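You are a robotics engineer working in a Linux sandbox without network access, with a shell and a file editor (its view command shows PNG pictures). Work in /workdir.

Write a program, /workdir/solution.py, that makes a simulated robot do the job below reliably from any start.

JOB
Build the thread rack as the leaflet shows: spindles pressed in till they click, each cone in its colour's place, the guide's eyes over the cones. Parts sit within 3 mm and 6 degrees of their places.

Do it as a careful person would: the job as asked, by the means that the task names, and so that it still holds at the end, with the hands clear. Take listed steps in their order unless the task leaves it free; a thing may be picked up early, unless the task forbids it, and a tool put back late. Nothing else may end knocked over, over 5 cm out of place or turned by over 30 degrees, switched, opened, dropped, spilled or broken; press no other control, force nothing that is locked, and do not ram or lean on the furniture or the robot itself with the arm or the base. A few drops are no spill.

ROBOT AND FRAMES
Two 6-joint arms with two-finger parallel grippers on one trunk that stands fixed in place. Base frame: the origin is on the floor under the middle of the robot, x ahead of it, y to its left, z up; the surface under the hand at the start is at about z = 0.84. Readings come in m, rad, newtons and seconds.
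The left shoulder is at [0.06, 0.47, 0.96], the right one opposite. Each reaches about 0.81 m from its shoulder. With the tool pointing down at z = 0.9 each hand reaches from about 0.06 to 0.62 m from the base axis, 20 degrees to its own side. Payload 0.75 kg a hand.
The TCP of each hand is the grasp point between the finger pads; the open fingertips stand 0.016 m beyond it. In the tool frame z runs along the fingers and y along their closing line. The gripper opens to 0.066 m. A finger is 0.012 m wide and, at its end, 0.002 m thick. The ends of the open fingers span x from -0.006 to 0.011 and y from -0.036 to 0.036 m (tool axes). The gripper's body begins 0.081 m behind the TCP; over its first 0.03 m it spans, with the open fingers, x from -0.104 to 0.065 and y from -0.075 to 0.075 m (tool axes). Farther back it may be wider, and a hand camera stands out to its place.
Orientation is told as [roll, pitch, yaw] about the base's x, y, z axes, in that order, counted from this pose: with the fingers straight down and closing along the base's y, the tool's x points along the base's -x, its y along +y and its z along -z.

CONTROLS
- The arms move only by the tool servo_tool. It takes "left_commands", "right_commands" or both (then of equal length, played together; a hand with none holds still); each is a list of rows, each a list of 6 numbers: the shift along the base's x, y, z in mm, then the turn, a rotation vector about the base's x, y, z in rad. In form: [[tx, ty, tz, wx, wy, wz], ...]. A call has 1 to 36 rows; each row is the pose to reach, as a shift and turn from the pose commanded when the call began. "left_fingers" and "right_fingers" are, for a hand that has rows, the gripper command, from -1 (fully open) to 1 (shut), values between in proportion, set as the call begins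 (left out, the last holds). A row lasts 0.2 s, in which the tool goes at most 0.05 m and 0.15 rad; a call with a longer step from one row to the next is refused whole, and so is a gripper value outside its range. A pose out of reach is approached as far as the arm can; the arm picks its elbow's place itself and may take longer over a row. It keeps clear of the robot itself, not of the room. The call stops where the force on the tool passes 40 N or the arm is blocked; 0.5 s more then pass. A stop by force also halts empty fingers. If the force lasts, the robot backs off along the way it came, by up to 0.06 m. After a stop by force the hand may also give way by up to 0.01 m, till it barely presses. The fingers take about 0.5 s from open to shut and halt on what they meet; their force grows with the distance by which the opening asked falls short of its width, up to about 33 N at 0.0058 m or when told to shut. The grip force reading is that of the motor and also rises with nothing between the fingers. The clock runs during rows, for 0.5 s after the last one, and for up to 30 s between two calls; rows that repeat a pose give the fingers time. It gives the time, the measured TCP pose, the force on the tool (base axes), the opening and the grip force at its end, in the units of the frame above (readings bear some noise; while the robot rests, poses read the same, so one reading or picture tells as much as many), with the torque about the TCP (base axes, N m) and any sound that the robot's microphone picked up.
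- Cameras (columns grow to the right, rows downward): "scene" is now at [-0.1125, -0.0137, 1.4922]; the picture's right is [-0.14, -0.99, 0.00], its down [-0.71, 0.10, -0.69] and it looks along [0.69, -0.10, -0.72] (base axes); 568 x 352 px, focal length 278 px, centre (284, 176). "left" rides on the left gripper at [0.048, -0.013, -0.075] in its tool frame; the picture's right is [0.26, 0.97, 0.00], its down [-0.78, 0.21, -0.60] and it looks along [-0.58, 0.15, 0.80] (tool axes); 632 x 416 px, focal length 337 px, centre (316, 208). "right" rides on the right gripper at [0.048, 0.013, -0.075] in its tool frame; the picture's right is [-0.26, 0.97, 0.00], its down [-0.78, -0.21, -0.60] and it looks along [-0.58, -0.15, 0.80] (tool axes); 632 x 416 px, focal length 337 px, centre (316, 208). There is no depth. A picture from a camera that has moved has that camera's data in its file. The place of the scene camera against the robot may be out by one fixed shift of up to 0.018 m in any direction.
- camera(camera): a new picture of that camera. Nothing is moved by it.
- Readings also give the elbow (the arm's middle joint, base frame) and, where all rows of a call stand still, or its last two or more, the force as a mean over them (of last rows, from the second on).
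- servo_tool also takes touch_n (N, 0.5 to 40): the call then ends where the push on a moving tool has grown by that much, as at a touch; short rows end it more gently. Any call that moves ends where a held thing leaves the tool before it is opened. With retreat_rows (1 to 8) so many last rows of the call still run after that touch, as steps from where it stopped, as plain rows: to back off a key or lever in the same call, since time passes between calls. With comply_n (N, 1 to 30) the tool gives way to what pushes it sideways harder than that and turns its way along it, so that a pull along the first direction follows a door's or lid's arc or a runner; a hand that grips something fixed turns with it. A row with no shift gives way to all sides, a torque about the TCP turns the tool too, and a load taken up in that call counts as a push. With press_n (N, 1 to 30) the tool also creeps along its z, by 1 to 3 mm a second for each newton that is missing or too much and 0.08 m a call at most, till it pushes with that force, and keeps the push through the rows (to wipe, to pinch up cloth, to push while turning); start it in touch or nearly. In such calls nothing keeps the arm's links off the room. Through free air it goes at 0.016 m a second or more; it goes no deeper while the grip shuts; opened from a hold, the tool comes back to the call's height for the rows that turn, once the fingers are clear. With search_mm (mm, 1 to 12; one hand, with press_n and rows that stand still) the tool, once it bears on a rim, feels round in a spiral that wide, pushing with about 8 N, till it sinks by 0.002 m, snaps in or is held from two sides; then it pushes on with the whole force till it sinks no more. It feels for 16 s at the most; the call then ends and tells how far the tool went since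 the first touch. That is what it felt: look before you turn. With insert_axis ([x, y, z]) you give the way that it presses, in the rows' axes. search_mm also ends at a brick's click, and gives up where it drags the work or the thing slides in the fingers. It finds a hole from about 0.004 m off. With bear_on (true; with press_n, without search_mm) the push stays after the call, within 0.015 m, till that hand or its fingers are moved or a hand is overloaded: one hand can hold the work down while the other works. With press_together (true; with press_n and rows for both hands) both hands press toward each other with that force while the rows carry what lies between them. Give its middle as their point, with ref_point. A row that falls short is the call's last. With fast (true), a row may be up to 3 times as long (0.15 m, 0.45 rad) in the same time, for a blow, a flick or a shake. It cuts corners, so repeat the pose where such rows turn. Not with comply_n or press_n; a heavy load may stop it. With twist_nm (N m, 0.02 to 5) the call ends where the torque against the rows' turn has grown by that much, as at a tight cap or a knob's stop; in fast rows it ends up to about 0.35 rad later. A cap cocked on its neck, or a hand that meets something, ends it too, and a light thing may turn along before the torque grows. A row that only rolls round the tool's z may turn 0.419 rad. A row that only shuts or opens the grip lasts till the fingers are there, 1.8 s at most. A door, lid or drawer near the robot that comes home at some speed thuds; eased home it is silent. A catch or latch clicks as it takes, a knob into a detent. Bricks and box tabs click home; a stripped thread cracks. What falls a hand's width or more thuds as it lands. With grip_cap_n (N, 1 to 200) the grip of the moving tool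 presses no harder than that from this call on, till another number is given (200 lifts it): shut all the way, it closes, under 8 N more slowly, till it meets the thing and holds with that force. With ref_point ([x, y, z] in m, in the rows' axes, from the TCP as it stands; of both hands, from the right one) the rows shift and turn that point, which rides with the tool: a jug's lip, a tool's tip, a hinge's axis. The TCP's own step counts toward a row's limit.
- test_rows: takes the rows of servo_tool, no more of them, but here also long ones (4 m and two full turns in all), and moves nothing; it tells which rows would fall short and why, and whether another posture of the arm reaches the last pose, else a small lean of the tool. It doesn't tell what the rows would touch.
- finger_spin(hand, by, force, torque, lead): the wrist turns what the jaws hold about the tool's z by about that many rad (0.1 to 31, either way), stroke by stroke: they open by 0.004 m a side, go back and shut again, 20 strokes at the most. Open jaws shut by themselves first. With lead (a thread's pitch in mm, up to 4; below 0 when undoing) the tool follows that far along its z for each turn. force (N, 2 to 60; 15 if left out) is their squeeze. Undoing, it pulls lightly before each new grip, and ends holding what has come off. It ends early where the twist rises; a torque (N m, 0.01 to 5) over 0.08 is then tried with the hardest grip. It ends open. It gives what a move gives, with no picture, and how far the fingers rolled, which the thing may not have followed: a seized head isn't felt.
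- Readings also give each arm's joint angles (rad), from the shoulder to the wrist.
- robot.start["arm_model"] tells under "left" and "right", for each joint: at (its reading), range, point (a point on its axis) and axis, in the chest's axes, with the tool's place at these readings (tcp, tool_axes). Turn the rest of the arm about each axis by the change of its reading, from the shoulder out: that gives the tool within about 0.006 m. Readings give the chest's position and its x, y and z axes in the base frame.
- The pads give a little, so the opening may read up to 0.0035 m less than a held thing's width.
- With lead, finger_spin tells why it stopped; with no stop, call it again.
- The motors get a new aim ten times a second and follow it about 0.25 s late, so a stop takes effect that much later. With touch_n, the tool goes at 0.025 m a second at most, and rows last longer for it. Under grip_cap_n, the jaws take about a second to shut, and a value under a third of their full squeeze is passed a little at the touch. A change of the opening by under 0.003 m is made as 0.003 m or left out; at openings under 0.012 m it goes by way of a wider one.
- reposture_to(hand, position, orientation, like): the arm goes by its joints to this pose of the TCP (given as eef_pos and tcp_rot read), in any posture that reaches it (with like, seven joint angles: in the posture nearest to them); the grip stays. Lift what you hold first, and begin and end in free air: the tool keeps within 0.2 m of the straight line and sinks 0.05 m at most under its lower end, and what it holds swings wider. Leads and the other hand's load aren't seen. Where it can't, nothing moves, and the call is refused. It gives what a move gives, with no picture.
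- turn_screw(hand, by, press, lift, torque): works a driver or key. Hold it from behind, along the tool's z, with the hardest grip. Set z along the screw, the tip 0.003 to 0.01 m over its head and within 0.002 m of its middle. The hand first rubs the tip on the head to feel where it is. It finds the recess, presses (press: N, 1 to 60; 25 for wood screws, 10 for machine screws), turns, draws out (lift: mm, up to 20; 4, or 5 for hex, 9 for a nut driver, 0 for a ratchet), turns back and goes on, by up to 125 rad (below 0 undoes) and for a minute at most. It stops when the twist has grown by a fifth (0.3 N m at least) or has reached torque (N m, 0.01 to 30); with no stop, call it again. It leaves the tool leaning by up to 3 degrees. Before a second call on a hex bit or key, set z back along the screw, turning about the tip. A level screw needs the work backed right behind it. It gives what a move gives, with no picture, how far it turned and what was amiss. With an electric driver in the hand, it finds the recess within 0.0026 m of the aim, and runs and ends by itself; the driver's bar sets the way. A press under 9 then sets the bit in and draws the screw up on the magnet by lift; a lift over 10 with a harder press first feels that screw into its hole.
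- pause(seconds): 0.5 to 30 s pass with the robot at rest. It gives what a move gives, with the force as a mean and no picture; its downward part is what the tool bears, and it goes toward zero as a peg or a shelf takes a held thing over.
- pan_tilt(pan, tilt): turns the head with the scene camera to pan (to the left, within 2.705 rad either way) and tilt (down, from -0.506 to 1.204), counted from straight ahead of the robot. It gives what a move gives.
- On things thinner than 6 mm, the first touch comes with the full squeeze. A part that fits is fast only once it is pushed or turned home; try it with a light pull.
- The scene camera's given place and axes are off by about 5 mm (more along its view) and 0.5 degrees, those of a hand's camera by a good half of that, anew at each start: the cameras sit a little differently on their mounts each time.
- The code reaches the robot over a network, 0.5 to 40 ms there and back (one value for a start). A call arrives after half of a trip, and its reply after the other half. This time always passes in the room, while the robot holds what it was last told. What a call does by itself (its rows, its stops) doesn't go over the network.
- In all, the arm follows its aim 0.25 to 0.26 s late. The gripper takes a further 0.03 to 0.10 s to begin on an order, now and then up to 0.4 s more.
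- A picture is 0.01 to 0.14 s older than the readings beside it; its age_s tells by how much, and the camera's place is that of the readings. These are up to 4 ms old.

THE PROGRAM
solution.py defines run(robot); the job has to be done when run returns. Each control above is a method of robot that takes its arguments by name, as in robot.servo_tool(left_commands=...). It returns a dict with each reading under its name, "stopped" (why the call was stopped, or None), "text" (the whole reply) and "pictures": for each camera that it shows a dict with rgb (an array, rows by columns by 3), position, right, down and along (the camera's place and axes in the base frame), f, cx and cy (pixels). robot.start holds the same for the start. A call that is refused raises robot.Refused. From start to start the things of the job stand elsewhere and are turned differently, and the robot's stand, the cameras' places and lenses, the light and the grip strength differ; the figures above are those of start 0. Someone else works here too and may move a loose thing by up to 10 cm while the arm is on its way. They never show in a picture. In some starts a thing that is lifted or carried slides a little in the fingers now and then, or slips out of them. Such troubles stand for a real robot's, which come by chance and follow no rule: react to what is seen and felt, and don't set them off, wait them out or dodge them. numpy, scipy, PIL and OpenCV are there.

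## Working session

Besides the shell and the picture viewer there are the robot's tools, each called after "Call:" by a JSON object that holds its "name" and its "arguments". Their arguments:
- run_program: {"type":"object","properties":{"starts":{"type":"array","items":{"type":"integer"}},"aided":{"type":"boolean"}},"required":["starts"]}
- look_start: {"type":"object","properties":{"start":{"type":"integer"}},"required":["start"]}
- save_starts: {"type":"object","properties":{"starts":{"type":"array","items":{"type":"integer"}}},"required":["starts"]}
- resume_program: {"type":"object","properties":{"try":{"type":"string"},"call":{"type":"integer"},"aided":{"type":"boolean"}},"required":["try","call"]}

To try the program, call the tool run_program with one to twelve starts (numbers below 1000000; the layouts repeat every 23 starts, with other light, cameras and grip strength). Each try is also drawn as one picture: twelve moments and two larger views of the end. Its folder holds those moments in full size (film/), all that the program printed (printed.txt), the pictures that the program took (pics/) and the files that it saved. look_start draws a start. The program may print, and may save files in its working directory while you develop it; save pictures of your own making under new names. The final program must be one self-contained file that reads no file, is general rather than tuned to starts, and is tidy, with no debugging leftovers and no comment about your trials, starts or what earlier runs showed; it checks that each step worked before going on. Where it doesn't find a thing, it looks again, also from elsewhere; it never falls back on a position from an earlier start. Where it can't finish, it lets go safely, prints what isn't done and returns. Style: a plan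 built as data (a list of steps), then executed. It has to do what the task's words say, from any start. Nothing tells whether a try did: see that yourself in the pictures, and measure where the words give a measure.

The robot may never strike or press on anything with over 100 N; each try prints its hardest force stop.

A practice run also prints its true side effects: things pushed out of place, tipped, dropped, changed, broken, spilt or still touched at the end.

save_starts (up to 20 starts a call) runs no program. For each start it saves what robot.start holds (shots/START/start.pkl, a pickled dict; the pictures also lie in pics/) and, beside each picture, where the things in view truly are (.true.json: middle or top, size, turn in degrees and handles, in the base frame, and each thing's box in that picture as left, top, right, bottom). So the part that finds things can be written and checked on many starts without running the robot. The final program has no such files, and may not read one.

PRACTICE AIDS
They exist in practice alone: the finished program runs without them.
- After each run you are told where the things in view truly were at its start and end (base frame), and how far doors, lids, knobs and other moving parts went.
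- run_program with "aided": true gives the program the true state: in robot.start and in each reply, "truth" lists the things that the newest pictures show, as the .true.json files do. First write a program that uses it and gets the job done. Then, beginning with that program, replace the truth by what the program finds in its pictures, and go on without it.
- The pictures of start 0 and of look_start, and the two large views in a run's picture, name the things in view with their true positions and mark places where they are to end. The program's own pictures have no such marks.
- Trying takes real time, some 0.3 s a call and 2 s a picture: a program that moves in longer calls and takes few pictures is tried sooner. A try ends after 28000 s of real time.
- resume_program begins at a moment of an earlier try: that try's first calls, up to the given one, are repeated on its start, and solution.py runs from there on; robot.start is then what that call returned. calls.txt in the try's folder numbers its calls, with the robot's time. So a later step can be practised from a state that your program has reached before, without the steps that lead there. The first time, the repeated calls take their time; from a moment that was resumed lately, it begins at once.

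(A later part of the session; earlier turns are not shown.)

```bash
cd /workdir; cat src/f_arm.py src/g_cell.py
```

```text
# ---------------------------------------------------------------------------
# An arm: its calibration, and moves that allow for the softness and friction of its joints
# ---------------------------------------------------------------------------
class Trouble(Exception):
    """A step did not go as meant."""


JOINT_SIGNS = {"left": np.array([-1, 1, 1, -1, 1, -1]), "right": np.ones(6)}
JOINT_OFFSET_DOUBT = np.full(6, 0.025)
JOINT_SAG_DOUBT = np.array([0, 0.004, 0.005, 0.03, 0.03, 0.03])
JOINT_PLAY_DOUBT = np.array([0, 0, 0, 0.008, 0.008, 0.008])
NEARBY_DOUBT = doubts(0.7, 0.25)
SAG = np.array([0, 0.0036, 0.0033, 0.018, 0.014, 0.0])
FRICTION = np.array([0.005, 0.004, 0.004, 0.005, 0.005, 0.005])
LOAD_FRICTION = np.array([0, 0.0018, 0.0018, 0, 0, 0])
SOFTNESS = np.array([0.0036, 0.0036, 0.0033, 0.018, 0.014, 0.014])


class Arm(Body):
    """Its pose is where the tool truly is; q are the joint angles as read."""
    known = True

    def __init__(self, robot, belief, name):
        super().__init__(belief, name)
        self.robot, self.side = robot, SIDES[name]
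        self.shoulder = SHOULDER * [1, self.side, 1]
        self.errors = belief.add(np.r_[JOINT_OFFSET_DOUBT, JOINT_SAG_DOUBT, JOINT_PLAY_DOUBT])
        belief.fade(self.part, 0, np.diag(NEARBY_DOUBT ** 2))
        self.fingers = {side: Body(belief, "finger", FINGERS[side], 1.0 * MM) for side in (1, -1)}
        self.q = self.planned = self.aim = self.held = self.grip = self.partner = self.way_out = None
        self.trim, self.heard, self.pose_key, self.last_pose = np.zeros(3), "", None, None
        self.read(robot.start)
        self.camera = Body(belief, name)
        self.camera.put(self.pose @ camera_mount(self.side), doubts((2, 2, 3.5), 0.35), self)

    # -- calibration --
    def error_terms(self, q):
        load = weight_torques(self.shoulder, q)
        return np.stack([np.ones_like(load), load, np.tanh(load / 0.05)], -2)

    def bend(self, q):
        return (self.error_terms(q) * self.belief.value[self.errors].reshape(3, 6)).sum(-2)

    def tool(self, q):
        return links(self.shoulder, q + self.bend(q))[0] @ small_move(self.belief.value[self.part])

    def angles_for(self, poses):
        true = joint_angles(self.shoulder, np.asarray(poses) @ inverse(small_move(self.belief.value[self.part])))
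        return true - self.bend(true - self.bend(true))

    @property
    def pose(self):
        key = (self.q.tobytes(), self.belief.value[self.part.start:self.errors.stop].tobytes())
        if key != self.pose_key:
            self.pose_key, self.last_pose = key, self.tool(self.q)
        return self.last_pose

    def sway(self):
        out = np.zeros((6, len(self.belief.value)))
        twists = joint_twists(self.shoulder, self.q + self.bend(self.q))
        out[:, self.errors] = np.tile(twists.T, 3) * self.error_terms(self.q).ravel()
        out[:, self.part] = adjoint(self.pose)
        return out

    def jolt_doubt(self):
        return doubts(2.5, 0.6), None

    def read(self, reply):
        """Takes over the readings of a reply."""
        rotation = Rotation.from_euler("xyz", reply[self.name + "_tcp_rot"]).as_matrix() @ TOOL_DOWN
        q = joint_angles(self.shoulder, pose(reply[self.name + "_eef_pos"], rotation))
        if self.q is not None:
            self.belief.fade(self.part, math.exp(-norm(q - self.q) / 0.8 - 0.003), np.diag(NEARBY_DOUBT ** 2))
        self.q, self.width = q, reply[self.name + "_gripper_width"]
        self.force, self.squeeze = np.array(reply[self.name + "_force"]), reply[self.name + "_finger_force"]
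        for side, finger in self.fingers.items():
            finger.put(self.pose @ pose((0, side * self.width / 2, 0)), doubts((0.1, 0.3, 0.1), 0.2), self)

    def solids(self, q=None, width=None):
        """(shape, pose) of the palm, the camera's case, the limbs and, last, the two fingers."""
        q, width = self.q if q is None else q, self.width if width is None else width
        tool, _, points = links(self.shoulder, q + self.bend(q))
        return ([(PALM, tool), (CAMERA_CASES[self.side], tool)]
                + [(ball, pose(at)) for ball, at in zip(LIMB_BALLS, LIMB_WEIGHTS @ points)]
                + [(FINGERS[side], tool @ pose((0, side * width / 2, 0))) for side in (1, -1)])

    # -- moves --
    def take_reply(self, reply):
        self.read(reply)
        self.partner.read(reply)
        self.heard += str(reply.get("heard") or "")
        return reply

    def lead(self, q, way):
        """How far a joint's aim must lie beyond q for it to stay (way 0) or to move (way 1 or -1)."""
        load = weight_torques(self.shoulder, q)
        return -SAG * load + way * (FRICTION + LOAD_FRICTION * np.abs(load))

    def reset_aim(self):
        """Makes the aim known again after a call that left it open. The tool must be in free air."""
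        aim = self.q + self.lead(self.q, 0)
        tool = links(self.shoulder, aim)[0]
        angles = Rotation.from_matrix(tool[:3, :3] @ TOOL_DOWN).as_euler("xyz")
        self.take_reply(self.robot.reposture_to(
            hand=self.name, position=tool[:3, 3].tolist(), orientation=angles.tolist(),
            like=np.insert(aim * JOINT_SIGNS[self.name], 2, 0).tolist()))
        self.aim, self.planned = tool, self.q

    def send(self, aims, opening=None):
        """Plays tool poses as rows, in as many calls as they need."""
        poses = [self.aim]
        for aim in aims:
            step = gap(poses[-1], aim)
            poses += between(poses[-1], aim, int(max(norm(step[:3]) / 0.048, norm(step[3:]) / 0.125)) + 1)
        fingers = {} if opening is None else {self.name + "_fingers": float(np.clip(1 - 2 * opening / WIDEST, -1, 1))}
        poses.pop(0)
        while poses:
            rows = np.array([gap(self.aim, p) for p in poses[:36]]) * [1000, 1000, 1000, 1, 1, 1]
            rows = rows[:np.argmax(np.r_[norm(rows[:, 3:]) > 1.6, True])]
            reply = self.take_reply(self.robot.servo_tool(**{self.name + "_commands": rows.tolist()}, **fingers))
            if reply["stopped"]:
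                self.aim, self.planned = links(self.shoulder, self.q)[0], self.q
                raise Trouble(f"the {self.name} arm was stopped: {reply['stopped']}")
            if "out of reach" in reply["text"]:
                self.aim, self.planned = links(self.shoulder, self.q + self.lead(self.q, 0))[0], self.q
                raise Trouble(f"the {self.name} arm fell short")
            self.aim, poses = poses[len(rows) - 1], poses[len(rows):]

    def follow(self, path, opening=None):
        """Goes through closely spaced joint angles without looking at the readings on the way."""
        ways = np.tanh(np.diff(path, axis=0, prepend=[self.q]) / 0.002)
        self.send(links(self.shoulder, path + self.lead(path, ways))[0], opening)
        self.planned, self.trim = path[-1], np.zeros(3)

    def slide(self, goal, opening=None):
        """Moves the tool along a straight line, slowly, in one go."""
        start = self.tool(self.planned)
        count = int(norm(gap(start, goal) * [1, 1, 1, 0.15, 0.15, 0.15]) / (8 * MM)) + 1
        self.follow(self.reachable(between(start, goal, count)), opening)

    def reachable(self, poses):
        q = self.angles_for(poses)
        if joint_room(q).min() < -0.04:
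            raise Trouble(f"the {self.name} arm does not reach")
        return q

    def step(self, goal):
        """One short move that also takes out what the last one missed. The waist would stick on a
        small turn and then jump, so the wrist makes up for it."""
        plan, aim = self.reachable(goal), moved(goal, self.trim)
        q, behind = self.angles_for(aim), (plan - self.q) * (LOAD_FRICTION > 0)
        way = np.tanh((plan - self.planned) / 0.001 + (behind - np.clip(behind, -0.003, 0.003)) / 0.003)
        off = q[0] - self.q[0]
        way[0] = 0.6 * np.sign(off) * (abs(off) > 0.006)
        if not way[0]:
            sideways = np.cross(UP, apply(aim, [0, 0, -HAND]) - self.shoulder)
            q = self.angles_for(moved(aim, 0, np.cross(aim[:3, Z], sideways) * off / HAND))
        self.send([links(self.shoulder, q + self.lead(q, way))[0]])
        self.planned, miss = plan, goal[:3, 3] - self.pose[:3, 3]
        if not way[0]:
            self.trim = np.clip(self.trim + 0.5 * miss, -5 * MM, 5 * MM)
        return miss

    def glide(self, goal, stride):
        """Moves the tool along a straight line in corrected steps. False if something holds it up."""
        start = self.tool(self.planned)
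        way = goal[:3, 3] - start[:3, 3]
        for target in between(start, goal, int(norm(way) / stride) + 1):
            lag = self.step(target) @ unit(way)
            if lag > 11 * MM or (lag > 4 * MM and self.force[Z] * unit(way)[Z] < -7):
                return False
        return True

    def settle(self, goal, play):
        """Takes out what is left of a miss; play is what may stay of it, along x, y and z."""
        for _ in range(3):
            if norm((goal[:3, 3] - self.pose[:3, 3]) / play) > 1:
                self.step(goal)

    def push(self, tool, point, force):
        """Bears straight down through a point, with the tool kept over this pose."""
        q = self.reachable(lifted(tool, self.pose[Z, 3] - tool[Z, 3]))
        torques = joint_twists(self.shoulder, q) @ np.r_[-force * UP, np.cross(point, -force * UP)]
        self.send([links(self.shoulder, q + self.lead(q, 0) + SOFTNESS * torques)[0]] * 2)
        self.planned, self.trim = self.q, np.zeros(3)

    def set_fingers(self, opening):
        self.send([self.aim] * 4, opening)

    @property
    def clicked(self):
        return self.heard.rfind("snap") > self.heard.rfind("pop")
# ---------------------------------------------------------------------------
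# The work cell: what stands where, and how the arms get about in it
# ---------------------------------------------------------------------------
TRAVEL_ROOM = 22 * MM
PARKED = np.array([0.3, -0.5, 1.65])


class Thing(Body):
    """A thing on the table; depth is how far it must rise to come free of its parent."""

    def __init__(self, belief, name, kind):
        super().__init__(belief, name, kind.shape)
        self.kind, self.depth, self.mounted, self.may_move = kind, 0.0, False, kind.loose

    def jolt_doubt(self):
        if isinstance(self.parent, Arm):
            return doubts((4, 1.5, 4), (2, 4, 2)), self.parent.pose
        if self.parent:
            return doubts((1, 1, 3), (2, 2, 3)), None
        return doubts((5, 5, 0.5), (0.5, 0.5, 4)), pose(self.middle)


@functools.cache
def hand_skin(side, width):
    """Points all over a hand whose fingers stand this many millimetres apart."""
    finger = np.vstack([s.skin(spacing * MM) for s, spacing in zip(FINGERS[1].solids, (5, 11, 14))])
    finger[:, Y] += width * MM / 2
    body = [s.skin(14 * MM) for s in PALM.solids + CAMERA_CASES[side].solids]
    return np.vstack([finger, finger * [1, -1, 1], *body])


def clearance(arm, q, width, obstacles, load=None):
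    """Least distance from the obstacles for each set of joint angles; load is (shape, pose in the tool)."""
    q = np.atleast_2d(q)
    tools, _, joints = links(arm.shoulder, q + arm.bend(q))
    skin = hand_skin(arm.side, round(width / MM))
    margins = np.minimum(0.07 * norm(skin[:, [X, Z]] - [0.004, 0.016]), 0.008)
    if load:
        skin = np.vstack([skin, apply(load[1], load[0].skin)])
        margins = np.pad(margins, (0, len(skin) - len(margins)))
    hand = skin @ np.swapaxes(tools[:, :3, :3], 1, 2) + tools[:, None, :3, 3]
    room = norm(hand[:, ::8, :2] - arm.shoulder[:2]).min(1) - 0.12
    limb_radii = np.array([ball.solids[0].r for ball in LIMB_BALLS[2:]]) + 0.008
    for points, sizes in ((hand, margins), (LIMB_WEIGHTS[2:] @ joints, limb_radii)):
        low, high = points.min(1), points.max(1)
        for shape, where in obstacles:
            corners, rim = apply(where, shape.corners), 0.03 + sizes.max()
            box = corners.min(0) - rim, corners.max(0) + rim
            near = np.flatnonzero(((high > box[0]) & (low < box[1])).all(1))
            i, k = np.nonzero(((points[near] > box[0]) & (points[near] < box[1])).all(2))
            if len(i):
                np.minimum.at(room, near[i], shape.distance(apply(inverse(where), points[near[i], k])) - sizes[k])
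    return np.minimum(room, 0.03)


def joint_path(arm, corners):
    """Joint angles, a row apart, along straight legs, slow at both ends."""
    fine = np.vstack([corners[:1]] + [np.linspace(a, b, 41)[1:] for a, b in zip(corners, corners[1:])])
    places = links(arm.shoulder, fine)[0][:, :3, 3]
    reach, spin = (0.026, 0.09) if arm.held else (0.034, 0.115)
    rows = np.maximum(norm(np.diff(places, axis=0)) / reach, norm(np.diff(fine, axis=0)) / spin)
    rows = np.r_[0, np.cumsum(rows + 1e-9)]
    ramp = np.arange(1, int(rows[-1]) + 5)
    pace = np.cumsum(np.minimum(1, np.minimum(ramp, ramp[::-1]) / 4))
    return np.array([np.interp(pace / pace[-1] * rows[-1], rows, joint) for joint in fine.T]).T


class Cell:
    def __init__(self, robot):
        self.robot, self.belief = robot, Belief()
        self.arms = [Arm(robot, self.belief, name) for name in SIDES]
        self.arms[0].partner, self.arms[1].partner = self.arms[::-1]
        self.things, self.furniture = [], [(DECK, pose()), (TABLE_TOP, pose((0.4, 0, BOARD_TOP)))]
        self.board = self.add("board", Kind(BOARD, floor=True))
        self.dice = np.random.default_rng(0)

    def add(self, name, kind):
        self.things.append(Thing(self.belief, name, kind))
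        return self.things[-1]

    @property
    def located(self):
        return [thing for thing in self.things if thing.known]

    @property
    def placed(self):
        """The located things, and the missing ones at their likeliest places."""
        return [thing for thing in self.things if thing.offset is not None]

    def obstacles(self, *without):
        return self.furniture + [(thing.shape, thing.pose) for thing in self.placed if thing not in without]

    def detours(self, arm, start, goal):
        """Sets of joint angles to pass through on a way, the plainest first."""
        def raised(q, height, back=0.0):
            return np.clip(arm.angles_for(lifted(backed(arm.tool(q), back), height)), LOWEST, HIGHEST)

        def nudged(q):
            return raised(q, *self.dice.uniform(0, 0.05, 2) * self.dice.integers(0, 2, 2))

        def drawn_back(q, angle):
            return np.clip(q + [0, -angle, 0.6 * angle, 0, 0, 0], LOWEST, HIGHEST)

        yield []
        for height in (0.03, 0.07, 0.12, 0.2):
            yield [raised((start + goal) / 2, height)]
            yield [raised(start, height), raised(goal, height)]
            yield [drawn_back(start, 3 * height), drawn_back(goal, 3 * height)]
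        for _ in range(60):
            vias = [drawn_back(raised(q, self.dice.uniform(0, 0.1)), self.dice.uniform(0, 0.8)) for q in (start, goal)]
            vias = [np.clip(q + self.dice.normal(0, 0.12, 6), LOWEST, HIGHEST) for q in vias]
            yield [nudged(start), *vias, nudged(goal)]

    def route(self, arm, goal, width):
        """A path with room to spare all the way, failing that the roomiest one that is free, or None."""
        obstacles = self.obstacles(arm.held) + arm.partner.solids()
        load = arm.held and (arm.held.shape, inverse(arm.pose) @ arm.held.pose)
        ends = clearance(arm, [arm.q, goal], width, obstacles, load)
        if ends[1] < -1 * MM:
            return None
        best, most = None, 0.0
        for vias in self.detours(arm, arm.q, goal):
            path = joint_path(arm, [arm.q, *vias, goal])
            places = links(arm.shoulder, np.vstack([arm.q, path]))[0][:, :3, 3]
            gone = np.cumsum(norm(np.diff(places, axis=0)))
            needed = np.minimum(TRAVEL_ROOM, np.minimum(ends[0] + 0.15 * gone, ends[1] + 0.15 * (gone[-1] - gone)))
            room = clearance(arm, path, width, obstacles, load) + 2.5 * MM
            if (room > needed).all():
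                return path
            spare = np.min((room - np.minimum(needed, 9 * MM))[room <= needed])
            if spare > most:
                best, most = path, spare
        return best

    def travel(self, arm, goal, opening=None):
        """Takes an arm to these joint angles, after the other arm has made way if need be."""
        width = max(arm.width, opening or 0)
        path = self.route(arm, goal, width)
        if path is None and not arm.partner.held and self.park(arm.partner):
            path = self.route(arm, goal, width)
        if path is None:
            raise Trouble(f"the {arm.name} arm has no free way")
        arm.follow(path, opening)

    def park(self, arm):
        """Draws an arm back to its own side. Tells whether it had to move."""
        goal = np.r_[PARKED * [arm.side, 1, 1], np.clip(arm.q[3], -0.6, 0.6), 1.0, arm.q[5]]
        if norm(goal[:3] - arm.q[:3]) < 0.1:
            return False
        path = self.route(arm, np.clip(goal, LOWEST, HIGHEST), arm.width)
        if path is None:
            raise Trouble(f"the {arm.name} arm has no free way back")
        arm.follow(path)
        return True

    def make_way(self, arm, q, width):
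        """Parks the other arm if it is idle and near where this one is about to work."""
        if not arm.partner.held and clearance(arm, q, width, arm.partner.solids()).min() < 20 * MM:
            self.park(arm.partner)
```

```bash
cd /workdir; cat src/h_lookout.py src/i_kinds.py
```

```text
# ---------------------------------------------------------------------------
# Looking round the cell, and finding things in it
# ---------------------------------------------------------------------------
FOUND_RATINGS = (0.65, 0.45)
SEARCH_AREA = np.array([[0.2, -0.85], [0.8, 0.65]])
SWEEP = [(x, y) for y in (0, 200, -200, 420, -420) for x in (-80, 130)]
GRID = 2 * MM
RESTING_DOUBT = doubts((8, 8, 0.3), (0.3, 0.3, 10))
TIPPED_DOUBT = doubts((8, 8, 4), (12, 12, 10))
PERCHED_DOUBT = doubts(9, 12)
SLID_DOUBT = doubts((3, 0.5, 3), (2, 4, 2))


class Lookout(Cell):
    def __init__(self, robot):
        super().__init__(robot)
        self.head = Body(self.belief, "scene")
        self.fingers = [finger for arm in self.arms for finger in arm.fingers.values()]
        self.disproved = []

    def blockers(self, view, *without):
        """All that may hide things in a view, as (shape, pose, margin)."""
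        limbs = [(*solid, 8 * MM) for arm in self.arms if arm is not view.arm for solid in arm.solids()[:-2]]
        return limbs + [(b.shape, b.pose, b.rim) for b in self.located + self.fingers if b not in without]

    def snapshot(self, arm):
        camera = arm.camera if arm else self.head
        picture = self.robot.camera(camera=camera.name)["pictures"][camera.name]
        if camera.offset is None:
            axes = Rotation.from_matrix(np.c_[picture["right"], picture["down"], picture["along"]]).as_matrix()
            camera.put(pose(picture["position"], axes), doubts(10, 0.5))
        return View(picture, camera, arm)

    def study(self, view, bodies, fresh=()):
        """Fits bodies to a picture; view.sights tells how well each was seen."""
        view.sights.update(Observation(view, bodies, self.blockers(view, *bodies)).refine(fresh))

    def look(self, arm=None):
        """Takes a picture with a hand's camera or, with no arm, the head's, and brings the belief up to it."""
        view = self.snapshot(arm)
        self.study(view, self.placed + (self.fingers if arm else []))
        loose = [thing for thing in self.placed if thing.kind.loose and not thing.mounted
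                 and thing.parent not in self.arms]
        for thing in loose:
            thing.missing = view.misses(thing, 0.6) or (thing.missing and not view.sees(thing, 0.6))
        self.disproved += [(thing.kind, thing.middle) for thing in loose if arm and view.misses(thing, 0.3)]
        doubted = [thing for thing in loose if view.misses(thing, 0.6) and view.sees(thing)]
        self.seek(view)
        for thing in doubted:
            thing.missing = False
        return view

    def vantage(self, arm, points, distances, steepness, obstacles):
        """Joint angles from which a hand's camera sees most of these points, at about this angle from above."""
        target, mount = points.mean(0), inverse(arm.pose) @ arm.camera.pose
        outward = heading(target - arm.shoulder)
        tools = []
        for distance, aside, tilt in itertools.product(distances, range(-75, 76, 15), range(5, 111, 10)):
            axes = grip_axes(outward + aside * DEG, tilt * DEG)
            tools.append(pose(target - axes @ apply(mount, unit([0, -0.22, 1]) * distance), axes))
        tools = np.array(tools)
        q = arm.angles_for(tools)
        tools, q = tools[joint_room(q) > 0.05], q[joint_room(q) > 0.05]
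        eyes = tools @ mount
        sight = target - eyes[:, :3, 3]
        cost = (np.abs(np.arccos(-unit(sight)[:, Z]) - steepness) + 4 * np.abs(norm(sight) - distances[0])
                + 0.08 * norm(q - arm.q))
        best = np.argsort(cost)[:120]
        if len(best):
            best = best[clearance(arm, q[best], WIDEST, obstacles) > TRAVEL_ROOM - 2 * MM][:30]
        for i in best:
            local = apply(inverse(eyes[i]), points)
            hidden = (np.abs(local[:, :2]) > local[:, 2:] * [0.88, 0.56]).any(1)
            for shape, where in obstacles + arm.solids(q[i], WIDEST)[-2:]:
                back = inverse(where)
                hidden |= shape.hides(apply(back, points), apply(back, eyes[i, :3, 3]), 0)
            cost[i] += 3 * hidden.mean()
        return q[min(best, key=cost.__getitem__)] if len(best) else None

    def inspect(self, arm, spot, steepness=0.2):
        """Looks at a spot with a hand's camera. Returns the view, or None if the hand cannot get there."""
        q = self.vantage(arm, np.atleast_2d(spot), (0.3, 0.24, 0.36), steepness, self.obstacles())
        if q is None:
            return None
        self.make_way(arm, q, WIDEST)
        path = self.route(arm, q, WIDEST)
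        if path is None:
            return None
        arm.follow(path, WIDEST)
        return self.look(arm)

    def find_board(self, view):
        """Locates the board by its mat."""
        xs, ys = (np.arange(*ends, 4 * MM) for ends in SEARCH_AREA.T)
        ground = np.dstack([*np.meshgrid(xs, ys, indexing="ij"), np.full((len(xs), len(ys)), BOARD_TOP)])
        mat = cv2.remap(view.likeness(MAT_TINT), view.project(ground).astype(np.float32), None, cv2.INTER_LINEAR) > 0.2
        labels, count = ndimage.label(ndimage.binary_opening(ndimage.binary_closing(mat, iterations=2), iterations=2))
        for label in range(1, count + 1):
            centre, sides, angle = cv2.minAreaRect((ground[labels == label, :2] / MM).astype(np.float32))
            if norm(np.sort(sides) * MM - 2 * BOARD_HALF) < 0.06:
                yaw = wrap(angle * DEG + (sides[0] > sides[1]) * math.pi / 2, math.pi)
                where = pose([*np.array(centre) * MM, BOARD_TOP], rot(Z, yaw))
                self.board.put(where, doubts((50, 50, 0.2), (0.05, 0.05, 3)))
                return True
        return False

    def resting(self, shape, rotation, spot):
        """How a shape rests with its middle over a spot, and the doubts of that pose."""
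        corners, height, deviations = (shape.corners - shape.middle) @ rotation.T, TABLE, RESTING_DOUBT
        for floor in self.located:
            if floor.kind.floor and floor.shape is not shape:
                far_corner = floor.shape.solids[0].corners.max(0)
                local, top = apply(inverse(floor.pose), [*spot[:2], TABLE])[:2], floor.pose[Z, 3] + far_corner[Z]
                axis = np.argmax(np.abs(local) - far_corner[:2])
                outside, outward = abs(local[axis]) - far_corner[axis], floor.pose[:3, axis] * np.sign(local[axis])
                reach = -(corners @ outward).min()
                if outside < 0:
                    height = top
                elif outside < reach - 2 * MM:
                    tip = turn(np.cross(UP, outward) * math.atan2(top - height, reach + outside))
                    rotation, corners = tip @ rotation, corners @ tip.T
                if -8 * MM < outside < reach + 6 * MM:
                    deviations = TIPPED_DOUBT
        return pose([*spot[:2], height - corners[:, Z].min()] - rotation @ shape.middle, rotation), deviations

    def ground(self, view, kind):
        """The pixels of a grid over the area of a kind, and whether the view shows each spot unhidden."""
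        xs, ys = (np.arange(*ends, GRID) for ends in kind.area.T)
        height = kind.anchor[Z] if kind.stances else kind.girth / 2
        points = apply(self.board.pose, np.dstack([*np.meshgrid(xs, ys), np.full((len(ys), len(xs)), height)]))
        pixels, eye = view.project(points), view.camera.pose[:3, 3]
        coarse, shown = points[::2, ::2].reshape(-1, 3), view.shows(pixels[::2, ::2]).ravel()
        for shape, where, margin in self.blockers(view, *[thing for thing in self.things if thing.kind.floor]):
            back = inverse(where)
            shown[shown] = ~shape.hides(apply(back, coarse[shown]), apply(back, eye), margin + 2 * MM)
        shown = shown.reshape(points[::2, ::2].shape[:2]).repeat(2, 0).repeat(2, 1)
        return pixels.astype(np.float32), shown[:len(ys), :len(xs)]

    def seeds(self, view, kind):
        """(pixel, stances) where a thing of this kind may be: its colour is there or, for a rod, its two long edges."""
        pixels, shown = self.ground(view, kind)
        size = kind.girth / GRID
        if kind.stances:
            likeness = cv2.remap(view.likeness(kind.tint), pixels, None, cv2.INTER_LINEAR) * shown
            blobs = cv2.GaussianBlur(likeness, (0, 0), size / 4) - 0.6 * cv2.GaussianBlur(likeness, (0, 0), size)
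            return [(pixels[spot], kind.stances) for spot in peaks(blobs, 0.08, size, 9)]
        edges = edge_maps(cv2.remap(view.rgb, pixels, None, cv2.INTER_LINEAR)) * ndimage.binary_erosion(shown)
        scores, normals = rod_scores(edges, kind.shape.height / GRID, size)
        board_yaw = heading(self.board.pose[:3, X])
        return [(pixels[spot], turned(90, (board_yaw + normals[spot]) / DEG + np.array([90, -90])))
                for spot in peaks(scores, 0.15, 2 * size, 6)]

    def guesses(self, view, kind):
        """(rating, pose, doubts) for a thing of this kind at each seed, the best first."""
        shape, found = kind.shape, []
        own_fingers = [(*solid, 1 * MM) for solid in view.arm.solids()[-2:]] if view.arm else []

        def placed(pixel, rotation):
            height = BOARD_TOP + kind.anchor[Z] * abs(rotation[Z, Z])
            for _ in range(3):
                middle = view.point_at(pixel, height) + rotation @ (shape.middle - kind.anchor)
                where, deviations = self.resting(shape, rotation, middle)
                height = apply(where, kind.anchor)[Z]
            return where, deviations

        for seed, stances in self.seeds(view, kind):
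            rated = []
            for rotation in stances:
                where, _ = placed(seed, rotation)
                pixels, normals, depth, _ = view.lay_out(view.trace(shape, where, own_fingers), where)
                if len(pixels) >= 12:
                    reach = int(0.7 * view.focal * min(shape.size, 2 * kind.girth) / depth.mean()) + 2
                    score, shift = view.slide(pixels, normals, reach)[0]
                    where, deviations = placed(seed + shift, rotation)
                    rated.append((score * kind.plausibility(view, where), where, deviations))
            found += sorted(rated, key=lambda guess: -guess[0])[:3]
        return sorted(found, key=lambda guess: -guess[0])

    def try_guess(self, view, thing, where, deviations, about=None, reaches=NEAR_REACHES):
        """Fits a thing from a guessed pose and rates the fit; the belief is left as it was."""
        kept = self.belief.value.copy(), self.belief.cov.copy(), thing.parent, thing.offset, thing.missing
        blockers = self.blockers(view, thing)
        self.belief.cov[:] = 0
        thing.put(where, deviations, about=pose(apply(where, thing.shape.middle)) if about is None else about)
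        support, count = Observation(view, [thing], blockers).refine([thing], reaches)[thing]
        where = thing.pose
        self.belief.value, self.belief.cov, thing.parent, thing.offset, thing.missing = kept
        return support * min(1, count / 25), where

    def credibility(self, view, kind, where):
        """What a fit's rating is worth: by its colour, by how much of it shows, and by whether it can be there."""
        shape, middle = kind.shape, apply(where, kind.shape.middle)
        body = apply(where, np.vstack([shape.skin, kind.anchor]))
        if min(other.shape.distance(apply(inverse(other.pose), body)).min() for other in self.located) < -4.5 * MM:
            return 0.0
        if body[:, Z].min() < TABLE - 4 * MM or (not view.arm and any(
                kind is other and norm(middle - spot) < 20 * MM for other, spot in self.disproved)):
            return 0.0
        shown, whole = (len(view.trace(shape, where, blockers).points) for blockers in (self.blockers(view), []))
        return kind.plausibility(view, where) * min(1.0, 0.45 + 0.7 * shown / max(whole, 1))

    def candidates(self, view, thing, count):
        """(rating, pose, doubts) of fits for a lost thing. A hand's camera also tries it perched on something."""
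        found, eye = [], view.camera.pose[:3, 3]
        for _, guess, deviations in self.guesses(view, thing.kind)[:count]:
            support, where = self.try_guess(view, thing, guess, deviations)
            found.append((support * self.credibility(view, thing.kind, where), where, deviations))
            if view.arm and thing.kind.grips and found[-1][0] < 0.75:
                sight = eye - apply(guess, thing.shape.middle)
                support, where = self.try_guess(view, thing, moved(guess, sight * 8 * MM / sight[Z]), PERCHED_DOUBT,
                                                reaches=FAR_REACHES[2:])
                found.append(((support - 0.1) * self.credibility(view, thing.kind, where), where, PERCHED_DOUBT))
        return sorted(found, key=lambda guess: -guess[0])

    def seek(self, view):
        """Seeks all lost things in a picture, first the plain ones, which may hide part of the others."""
        kinds = dict.fromkeys(thing.kind for thing in self.things if thing.kind.loose)
        for needed, kind in itertools.product(FOUND_RATINGS, kinds):
            lost = [thing for thing in self.things if thing.kind is kind and not thing.known and not thing.mounted]
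            for rating, where, deviations in self.candidates(view, lost[0], 2 * len(lost) + 3) if lost else ():
                if not lost or rating < needed or not self.credibility(view, kind, where):
                    continue
                middle = apply(where, kind.shape.middle)
                thing = min(lost, key=lambda t: 0.2 if t.offset is None else norm(t.middle - middle))
                if not view.sees(thing) or rating > view.sights[thing][0] * kind.plausibility(view, thing.pose) + 0.08:
                    lost.remove(thing)
                    thing.put(where, deviations * [4, 4, 1, 1, 1, 1], about=pose(middle))
                    self.study(view, [thing], [thing])

    def refit_held(self, view, arm):
        """Finds a thing anew that may have slid or swung in the fingers."""
        thing, blockers, guesses = arm.held, self.blockers(view, arm.held), []
        for angle in range(-30, 31, 3):
            where = arm.pose @ pose(rotation=rot(Y, angle * DEG)) @ inverse(arm.pose) @ thing.pose
            pixels, normals, _, rates = view.lay_out(view.trace(thing.shape, where, blockers), where)
            if len(pixels) >= 12:
                plane = arm.pose[:3, [X, Z]]
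                slopes = rates[..., :3].mean(0) @ plane
                for score, shift in view.slide(pixels, normals, 45, 1)[:2]:
                    slid = plane @ np.linalg.solve(slopes.T @ slopes + 600 ** 2 * np.eye(2), slopes.T @ shift)
                    guesses.append((score - 4 * norm(slid), moved(where, slid)))
        guesses.sort(key=lambda guess: -guess[0])
        tried = [self.try_guess(view, thing, where, SLID_DOUBT, arm.pose) for _, where in guesses[:4]]
        rating, where = max(tried, key=lambda guess: guess[0], default=(0, None))
        if rating > max(0.45, view.sights[thing][0] + 0.06):
            thing.put(where, SLID_DOUBT, arm, arm.pose)
            self.study(view, [thing], [thing])

    def turn_head(self, pan, tilt):
        self.robot.pan_tilt(pan=pan, tilt=tilt)
        self.head.offset = None

    def search(self, things):
        """Looks for lost things from one place after another, till one of them is found."""
        last_seen = [thing.middle for thing in things if thing.offset is not None]
        sweep = [apply(self.board.pose, np.array([x, y, 20]) * MM) for x, y in SWEEP]
        for arm in self.arms:
            self.park(arm)
        self.look()
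        for spot, steepness in itertools.chain(itertools.product(last_seen, (0.2, 0.6)), zip(sweep, itertools.repeat(0.3))):
            for arm in sorted(self.arms, key=lambda arm: norm(spot - arm.shoulder)):
                if any(thing.known for thing in things):
                    return
                if not arm.held and self.inspect(arm, spot, steepness):
                    break
# ---------------------------------------------------------------------------
# The kinds of things: how they look, rest and are gripped
# ---------------------------------------------------------------------------
TIP_MIDDLE = 4.5
LOWER_TIP, UPPER_TIP = (-0.5, 15.4), (9.5, 16.3)


@dataclasses.dataclass(frozen=True)
class Grip:
    """A way to grip a thing, in mm and degrees: the point `pinch` (x, z) of the tool goes to the thing's `spot`.
    A grip that `gives` serves to pass the thing to the other hand."""
    spot: tuple
    pinch: tuple
    tilts: range
    best_tilt: float
    width: float
    opening: float
    gives: bool = False
    azimuth: float = 0
    cost: float = 0


@dataclasses.dataclass(frozen=True)
class Hold:
    """The tool's pose in a thing's own axes."""
    pose: np.ndarray
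    grip: Grip
    cost: float


@dataclasses.dataclass(frozen=True, eq=False)
class Kind:
    shape: Shape
    grips: tuple = ()
    symmetry: int = 36
    tint: Tint = None
    girth: float = 0.0
    stances: tuple = ()
    rests: tuple = ()
    coloured: slice = dataclasses.field(default_factory=lambda: slice(None))
    area: np.ndarray = dataclasses.field(default_factory=lambda: TABLE_AREA)
    floor: bool = False

    @property
    def loose(self):
        return bool(self.stances or self.grips)

    def anchor(self):
        return np.vstack([solid.corners for solid in self.shape.solids[self.coloured]]).mean(0)

    def turns(self):
        """The turns about its own z that leave the thing as it is."""
        return np.array([pose(rotation=rot(Z, 2 * math.pi * i / self.symmetry)) for i in range(self.symmetry)])

    def holds(self):
        holds = []
        for grip in self.grips:
            for tilt, camera_below in itertools.product(grip.tilts, (False, True)):
                axes = grip_axes(grip.azimuth * DEG, tilt * DEG) @ rot(Z, math.pi * camera_below)
                pinch = [2 * TIP_MIDDLE - grip.pinch[0] if camera_below else grip.pinch[0], 0, grip.pinch[1]]
                holds.append(Hold(pose((grip.spot - axes @ pinch) * MM, axes), grip,
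                                  grip.cost + abs(tilt - grip.best_tilt) / 40 + 1.5 * camera_below))
        return holds

    def plausibility(self, view, where):
        if not self.tint:
            return 1.0
        return min(1, 1.6 * view.tinted(self, where)) * (1 if lean(where) < 45 * DEG else 0.85)


def turned(tilt, headings):
    return tuple(rot(Z, a * DEG) @ rot(Y, tilt * DEG) for a in headings)


UPRIGHT = turned(0, [0])
ALL_ROUND = range(0, 360, 15)
BLACK = Tint((-0.07, 0.07, -0.7), (0.13, 0.1, 0.35))
GREY = Tint((-0.08, 0.07, 0.45), (0.08, 0.06, 0.3))
CREAM = Tint((-0.02, -0.04, 0.92), (0.1, 0.1, 0.25))
THREADS = {"red": Tint((0.93, 0.04, -0.2), (0.3, 0.2, 0.5)), "yellow": Tint((0.17, -0.85, 0.3), (0.2, 0.35, 0.6)),
           "blue": Tint((-0.34, 0.6, 0.0), (0.2, 0.2, 0.6))}

BASE_KIND = Kind(BASE, (), 1, CREAM, 0.11, turned(0, range(-48, 49, 6)), coloured=slice(1),
                 area=np.outer([-0.9, 0.9], BOARD_HALF), floor=True)
SPINDLE_KIND = Kind(SPINDLE, (Grip((0, 0, 36), (3.5, 5), range(25, 86, 5), 45, 10, 32),
                              Grip((0, 0, 54), (3.5, 5), range(25, 86, 5), 45, 10, 32, cost=0.8),
                              Grip((0, 0, 72), (3.5, 5), range(25, 86, 5), 45, 10, 32, cost=2),
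                              Grip((3.5, 0, 38), UPPER_TIP, range(40, 86, 5), 60, 10, 28, cost=2)),
                    girth=0.01, rests=turned(90, range(0, 360, 90)))
PAD_KIND = Kind(PAD, (Grip((0, 0, 5.5), (1.5, 12), range(0, 61, 5), 25, 55.8, 66),), 36, GREY, 0.05, UPRIGHT, UPRIGHT)
HOLDER_KIND = Kind(HOLDER, (Grip((0, 0, 21), (3, 9), range(0, 91, 6), 30, 33, 56),), 36, BLACK, 0.034,
                   UPRIGHT + turned(97, ALL_ROUND), UPRIGHT)
CONE_KINDS = {colour: Kind(CONE, (Grip((0, 0, 62), (3.5, 6), range(30, 91, 5), 50, 45, 66),), 36, tint, 0.045,
                           UPRIGHT + turned(95.7, ALL_ROUND), UPRIGHT, slice(1, 2)) for colour, tint in THREADS.items()}
MAST_KIND = Kind(MAST, tuple(Grip((x, 0, z), pinch, range(45, 96, 5), 70, 12, 34, gives=z < 150, cost=cost)
                             for z in (185, 170, 105, 90) for x, pinch, cost in ((0, (3.5, 4), 0), (4.5, UPPER_TIP, 1))),
                 4, girth=0.012, rests=turned(90, range(0, 360, 90)))
GUIDE_KIND = Kind(GUIDE, (Grip((2, 0, 13.5), LOWER_TIP, range(20, 56, 5), 45, 21.4, 40),
                          Grip((3, 0, 16.5), LOWER_TIP, range(60, 96, 5), 70, 21.4, 40),
                          Grip((0, 45, 2.5), LOWER_TIP, range(5, 46, 10), 25, 9, 30, gives=True, azimuth=-90),
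                          Grip((0, -45, 2.5), LOWER_TIP, range(5, 46, 10), 25, 9, 30, gives=True, azimuth=90)),
                  1, BLACK, 0.018, turned(0, range(-90, 91, 6)), turned(0, (-30, 0, 30)), slice(2))
```

```bash
cd /workdir; cat src/j_planner.py
```

```text
# ---------------------------------------------------------------------------
# Choosing arms and grips that take a thing from where it is to its seat
# ---------------------------------------------------------------------------
STANDOFF = 55 * MM
HOVER = 20 * MM
DETOUR_COST = 5.0
FAILURE_COST = 2.5


@dataclasses.dataclass(frozen=True)
class Seat:
    """A thing's place in the axes of its host, how far it slides down to it, how well it must be aimed,
    and the forces to press it home with."""
    host: Thing
    offset: np.ndarray
    depth: float
    play: float
    forces: tuple = ()
    clicks: bool = False

    @property
    def pose(self):
        return self.host.pose @ self.offset


class Station:
    """A pose at which an arm grips or lets go of a thing, and what each hold costs there.
    The fingers may come close to the ground, but keep away from the other obstacles."""

    def __init__(self, arm, kind, holds, where, rise, ground, others, failures):
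        self.arm, self.holds, self.where, self.rise, self.others, self.known = arm, holds, where, rise, others, {}
        self.ground, self.slack = ground + [(kind.shape, where)], 1.0 if len(holds) == 1 else 0.0
        self.tools = tools = where @ kind.turns @ np.array([hold.pose for hold in holds])[:, None]
        self.q = q = arm.angles_for([tools, backed(tools, STANDOFF / 2.5), backed(tools, STANDOFF),
                                     pose(UP * rise) @ tools])
        room, sweep = joint_room(q).min(0), np.abs(q - q[0]).max((0, -1))
        self.costs = (6 * np.maximum(0.3 - room, 0) + 4 * np.abs(tools[..., Z, Y]) + sweep
                      + 0.25 * np.abs(q[0, ..., 3]) + 0.1 * np.abs(q[0, ..., 5]))
        for failed in failures:
            self.costs += FAILURE_COST * (norm(q[0] - failed) < 0.4)
        self.costs[(room < 0.05 - 0.06 * self.slack) | (sweep > 1.1 + 0.2 * self.slack)] = np.inf
        self.bounds = self.costs.min(1)

    def best(self, index):
        """Cost and tool pose of the best way round to use a hold."""
        if index not in self.known:
            usable = np.argsort(self.costs[index])[:max(1, np.isfinite(self.costs[index]).sum())]
            q, opening = self.q[:, index, usable], self.holds[index].grip.opening * MM
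            low = clearance(self.arm, q[:3].reshape(-1, 6), opening, self.ground).reshape(3, -1).min(0)
            room = clearance(self.arm, q.reshape(-1, 6), opening, self.others).reshape(4, -1).min(0)
            costs = self.costs[index, usable] + 200 * np.maximum(15 * MM - room, 0)
            costs += (1 - self.slack) * 500 * np.maximum(1 * MM - low, 0)
            costs[(low < -(1 + 4 * self.slack) * MM) | (room < (2 - 3 * self.slack) * MM)] = np.inf
            self.known[index] = costs.min(), self.tools[index, usable[costs.argmin()]]
        return self.known[index]


class InHand:
    """Stands for the station at which a thing was gripped, once it is in the hand."""
    bounds = np.zeros(1)

    def __init__(self, arm):
        self.arm, self.holds = arm, [Hold(inverse(arm.held.pose) @ arm.pose, arm.grip, 0.0)]

    def best(self, _):
        return 0.0, self.arm.pose


@dataclasses.dataclass
class Leg:
    """One arm carries a thing from one station to the next."""
    cost: float
    source: Station
    target: Station
    index: int

    @property
    def arm(self):
        return self.source.arm

    @property
    def hold(self):
        return self.source.holds[self.index]

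    @property
    def end(self):
        """The thing's pose at the target, turned as the hand will have it."""
        return self.target.best(self.index)[1] @ inverse(self.hold.pose)


def cheapest_leg(source, target, giving=(False,)):
    own = np.array([hold.cost if hold.grip.gives in giving else np.inf for hold in source.holds])
    bounds, best = own + source.bounds + target.bounds, Leg(np.inf, source, target, 0)
    for index in np.argsort(bounds):
        if bounds[index] >= best.cost:
            break
        cost = own[index] + source.best(index)[0]
        if cost < best.cost and cost + target.best(index)[0] < best.cost:
            best = Leg(cost + target.best(index)[0], source, target, index)
    return best


def cost_of(legs):
    return sum(leg.cost for leg in legs) + DETOUR_COST * (len(legs) - 1)


def cheapest(legs):
    return min(legs, key=lambda leg: leg.cost)


class Planner(Lookout):
    def __init__(self, robot):
        super().__init__(robot)
        self.failures = {arm: [] for arm in self.arms}

    def station(self, arm, thing, where, rise, holds=None, extra=(), without=None):
        floors = [other for other in self.placed if other.kind.floor or other is thing.parent]
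        ground = self.furniture[:2] + [(floor.shape, floor.pose) for floor in floors]
        others = self.obstacles(thing, without, *floors)[2:] + list(extra)
        return Station(arm, thing.kind, holds or thing.kind.holds, where, rise, ground, others, self.failures[arm])

    def sources(self, thing, without=None):
        """Where each arm would get a thing from."""
        if thing.parent in self.arms:
            return [InHand(thing.parent)]
        rise = HOVER + (thing.depth if thing.parent else 10 * MM)
        return [self.station(arm, thing, thing.pose, rise, without=without) for arm in self.arms]

    def leg_to(self, thing, sources, where, rise, giving=(False,)):
        return cheapest(cheapest_leg(source, self.station(source.arm, thing, where, rise, source.holds), giving)
                        for source in sources)

    def free_spots(self, thing, shunned=None):
        """Poses in which a thing could rest with room round it, well apart, those best in reach first."""
        grid = np.array(list(itertools.product(range(-132, 121, 12), range(-516, 517, 12), [0]))) * MM
        spots, found, chosen = apply(self.board.pose, grid), [], []
        reach = np.max([norm(spots[:, :2] - arm.shoulder[:2]) for arm in self.arms], axis=0)
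        for rotation in thing.kind.rests:
            skin = (thinned(thing.shape.skin, 12 * MM) - thing.shape.middle) @ rotation.T
            points = (spots[:, None] + skin - UP * skin[:, Z].min()).reshape(-1, 3)
            room = np.min([other.shape.distance(apply(inverse(other.pose), points)).reshape(len(spots), -1).min(1)
                           for other in self.placed if other not in (thing, self.board)], axis=0)
            on_mat = (np.abs(grid[:, None, :2] + skin[:, :2]) < BOARD_HALF).all(2)
            usable = (room > 7 * MM) & ((on_mat.mean(1) > 0.8) | ~on_mat.any(1) & (np.abs(grid[:, Y]) > 0.43))
            usable &= (grid[:, X] + skin[:, X].min() > TABLE_AREA[0, X] + 0.02)
            costs = reach + 3 * np.maximum(30 * MM - room, 0)
            if shunned is not None:
                costs += 3 * np.maximum(0.2 - norm(spots - shunned), 0)
            found += [(costs[i], spots[i], rotation) for i in np.flatnonzero(usable)]
        for _, spot, rotation in sorted(found, key=lambda entry: entry[0]):
            apart = (15 + len(chosen)) * MM
            if all(norm(spot - other) > apart for other, turned in chosen if turned is rotation):
                chosen.append((spot, rotation))
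        return [self.resting(thing.shape, rotation, spot)[0] for spot, rotation in chosen]

    def relays(self, thing, sources, targets):
        """Ways on which the thing is set down and gripped anew."""
        count = 0
        for spot in self.free_spots(thing):
            first = self.leg_to(thing, sources, spot, HOVER, (False, True))
            if first.cost < np.inf:
                middles = [self.station(arm, thing, spot, HOVER) for arm in self.arms]
                legs = [first, cheapest(map(cheapest_leg, middles, targets))]
                if thing.kind.grips[-1].gives and legs[1].cost > DETOUR_COST + 2:
                    legs = min([legs] + [[first] + way for way in self.handovers(thing, middles, targets)], key=cost_of)
                yield legs
                count += cost_of(legs) < np.inf
                if count == 5:
                    return

    def handovers(self, thing, sources, targets):
        """Ways on which one hand passes the thing to the other in the air."""
        sources = [source for source in sources
                   if any(hold.grip.gives and source.bounds[i] < np.inf for i, hold in enumerate(source.holds))]
        for source, x, y, yaw in itertools.product(sources, (0.38, 0.46), (-0.06, 0.06), (-45, 0, 45)):
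            meeting = pose((x, y, 1.06 - thing.shape.height / 2.5), rot(Z, yaw * DEG))
            first = self.leg_to(thing, [source], meeting, 0, (True,))
            if first.cost < np.inf:
                q = first.arm.angles_for(first.target.best(first.index)[1])
                yield [first, self.takeover(thing, first.arm, q, first.end, targets)]

    def takeover(self, thing, giver, q, where, targets):
        """The leg of the hand that takes a thing over from a giver whose joints stand at q."""
        taken = self.station(giver.partner, thing, where, 0, extra=giver.solids(q, 34 * MM))
        return cheapest_leg(taken, targets[self.arms.index(giver.partner)])

    def targets(self, thing, seat):
        return [self.station(arm, thing, seat.pose, seat.depth + HOVER) for arm in self.arms]

    def plan_legs(self, thing, seat, without=None):
        """The cheapest way to take a thing to its seat, if need be as though another thing were not there."""
        sources = self.sources(thing, without)
        ways = [[self.leg_to(thing, sources, seat.pose, seat.depth + HOVER)]]
        for detours in (self.handovers, self.relays):
            if min(map(cost_of, ways)) > DETOUR_COST + (2 if len(ways) == 1 else 12):
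                ways += detours(thing, sources, self.targets(thing, seat))
        return min(ways, key=cost_of)
```

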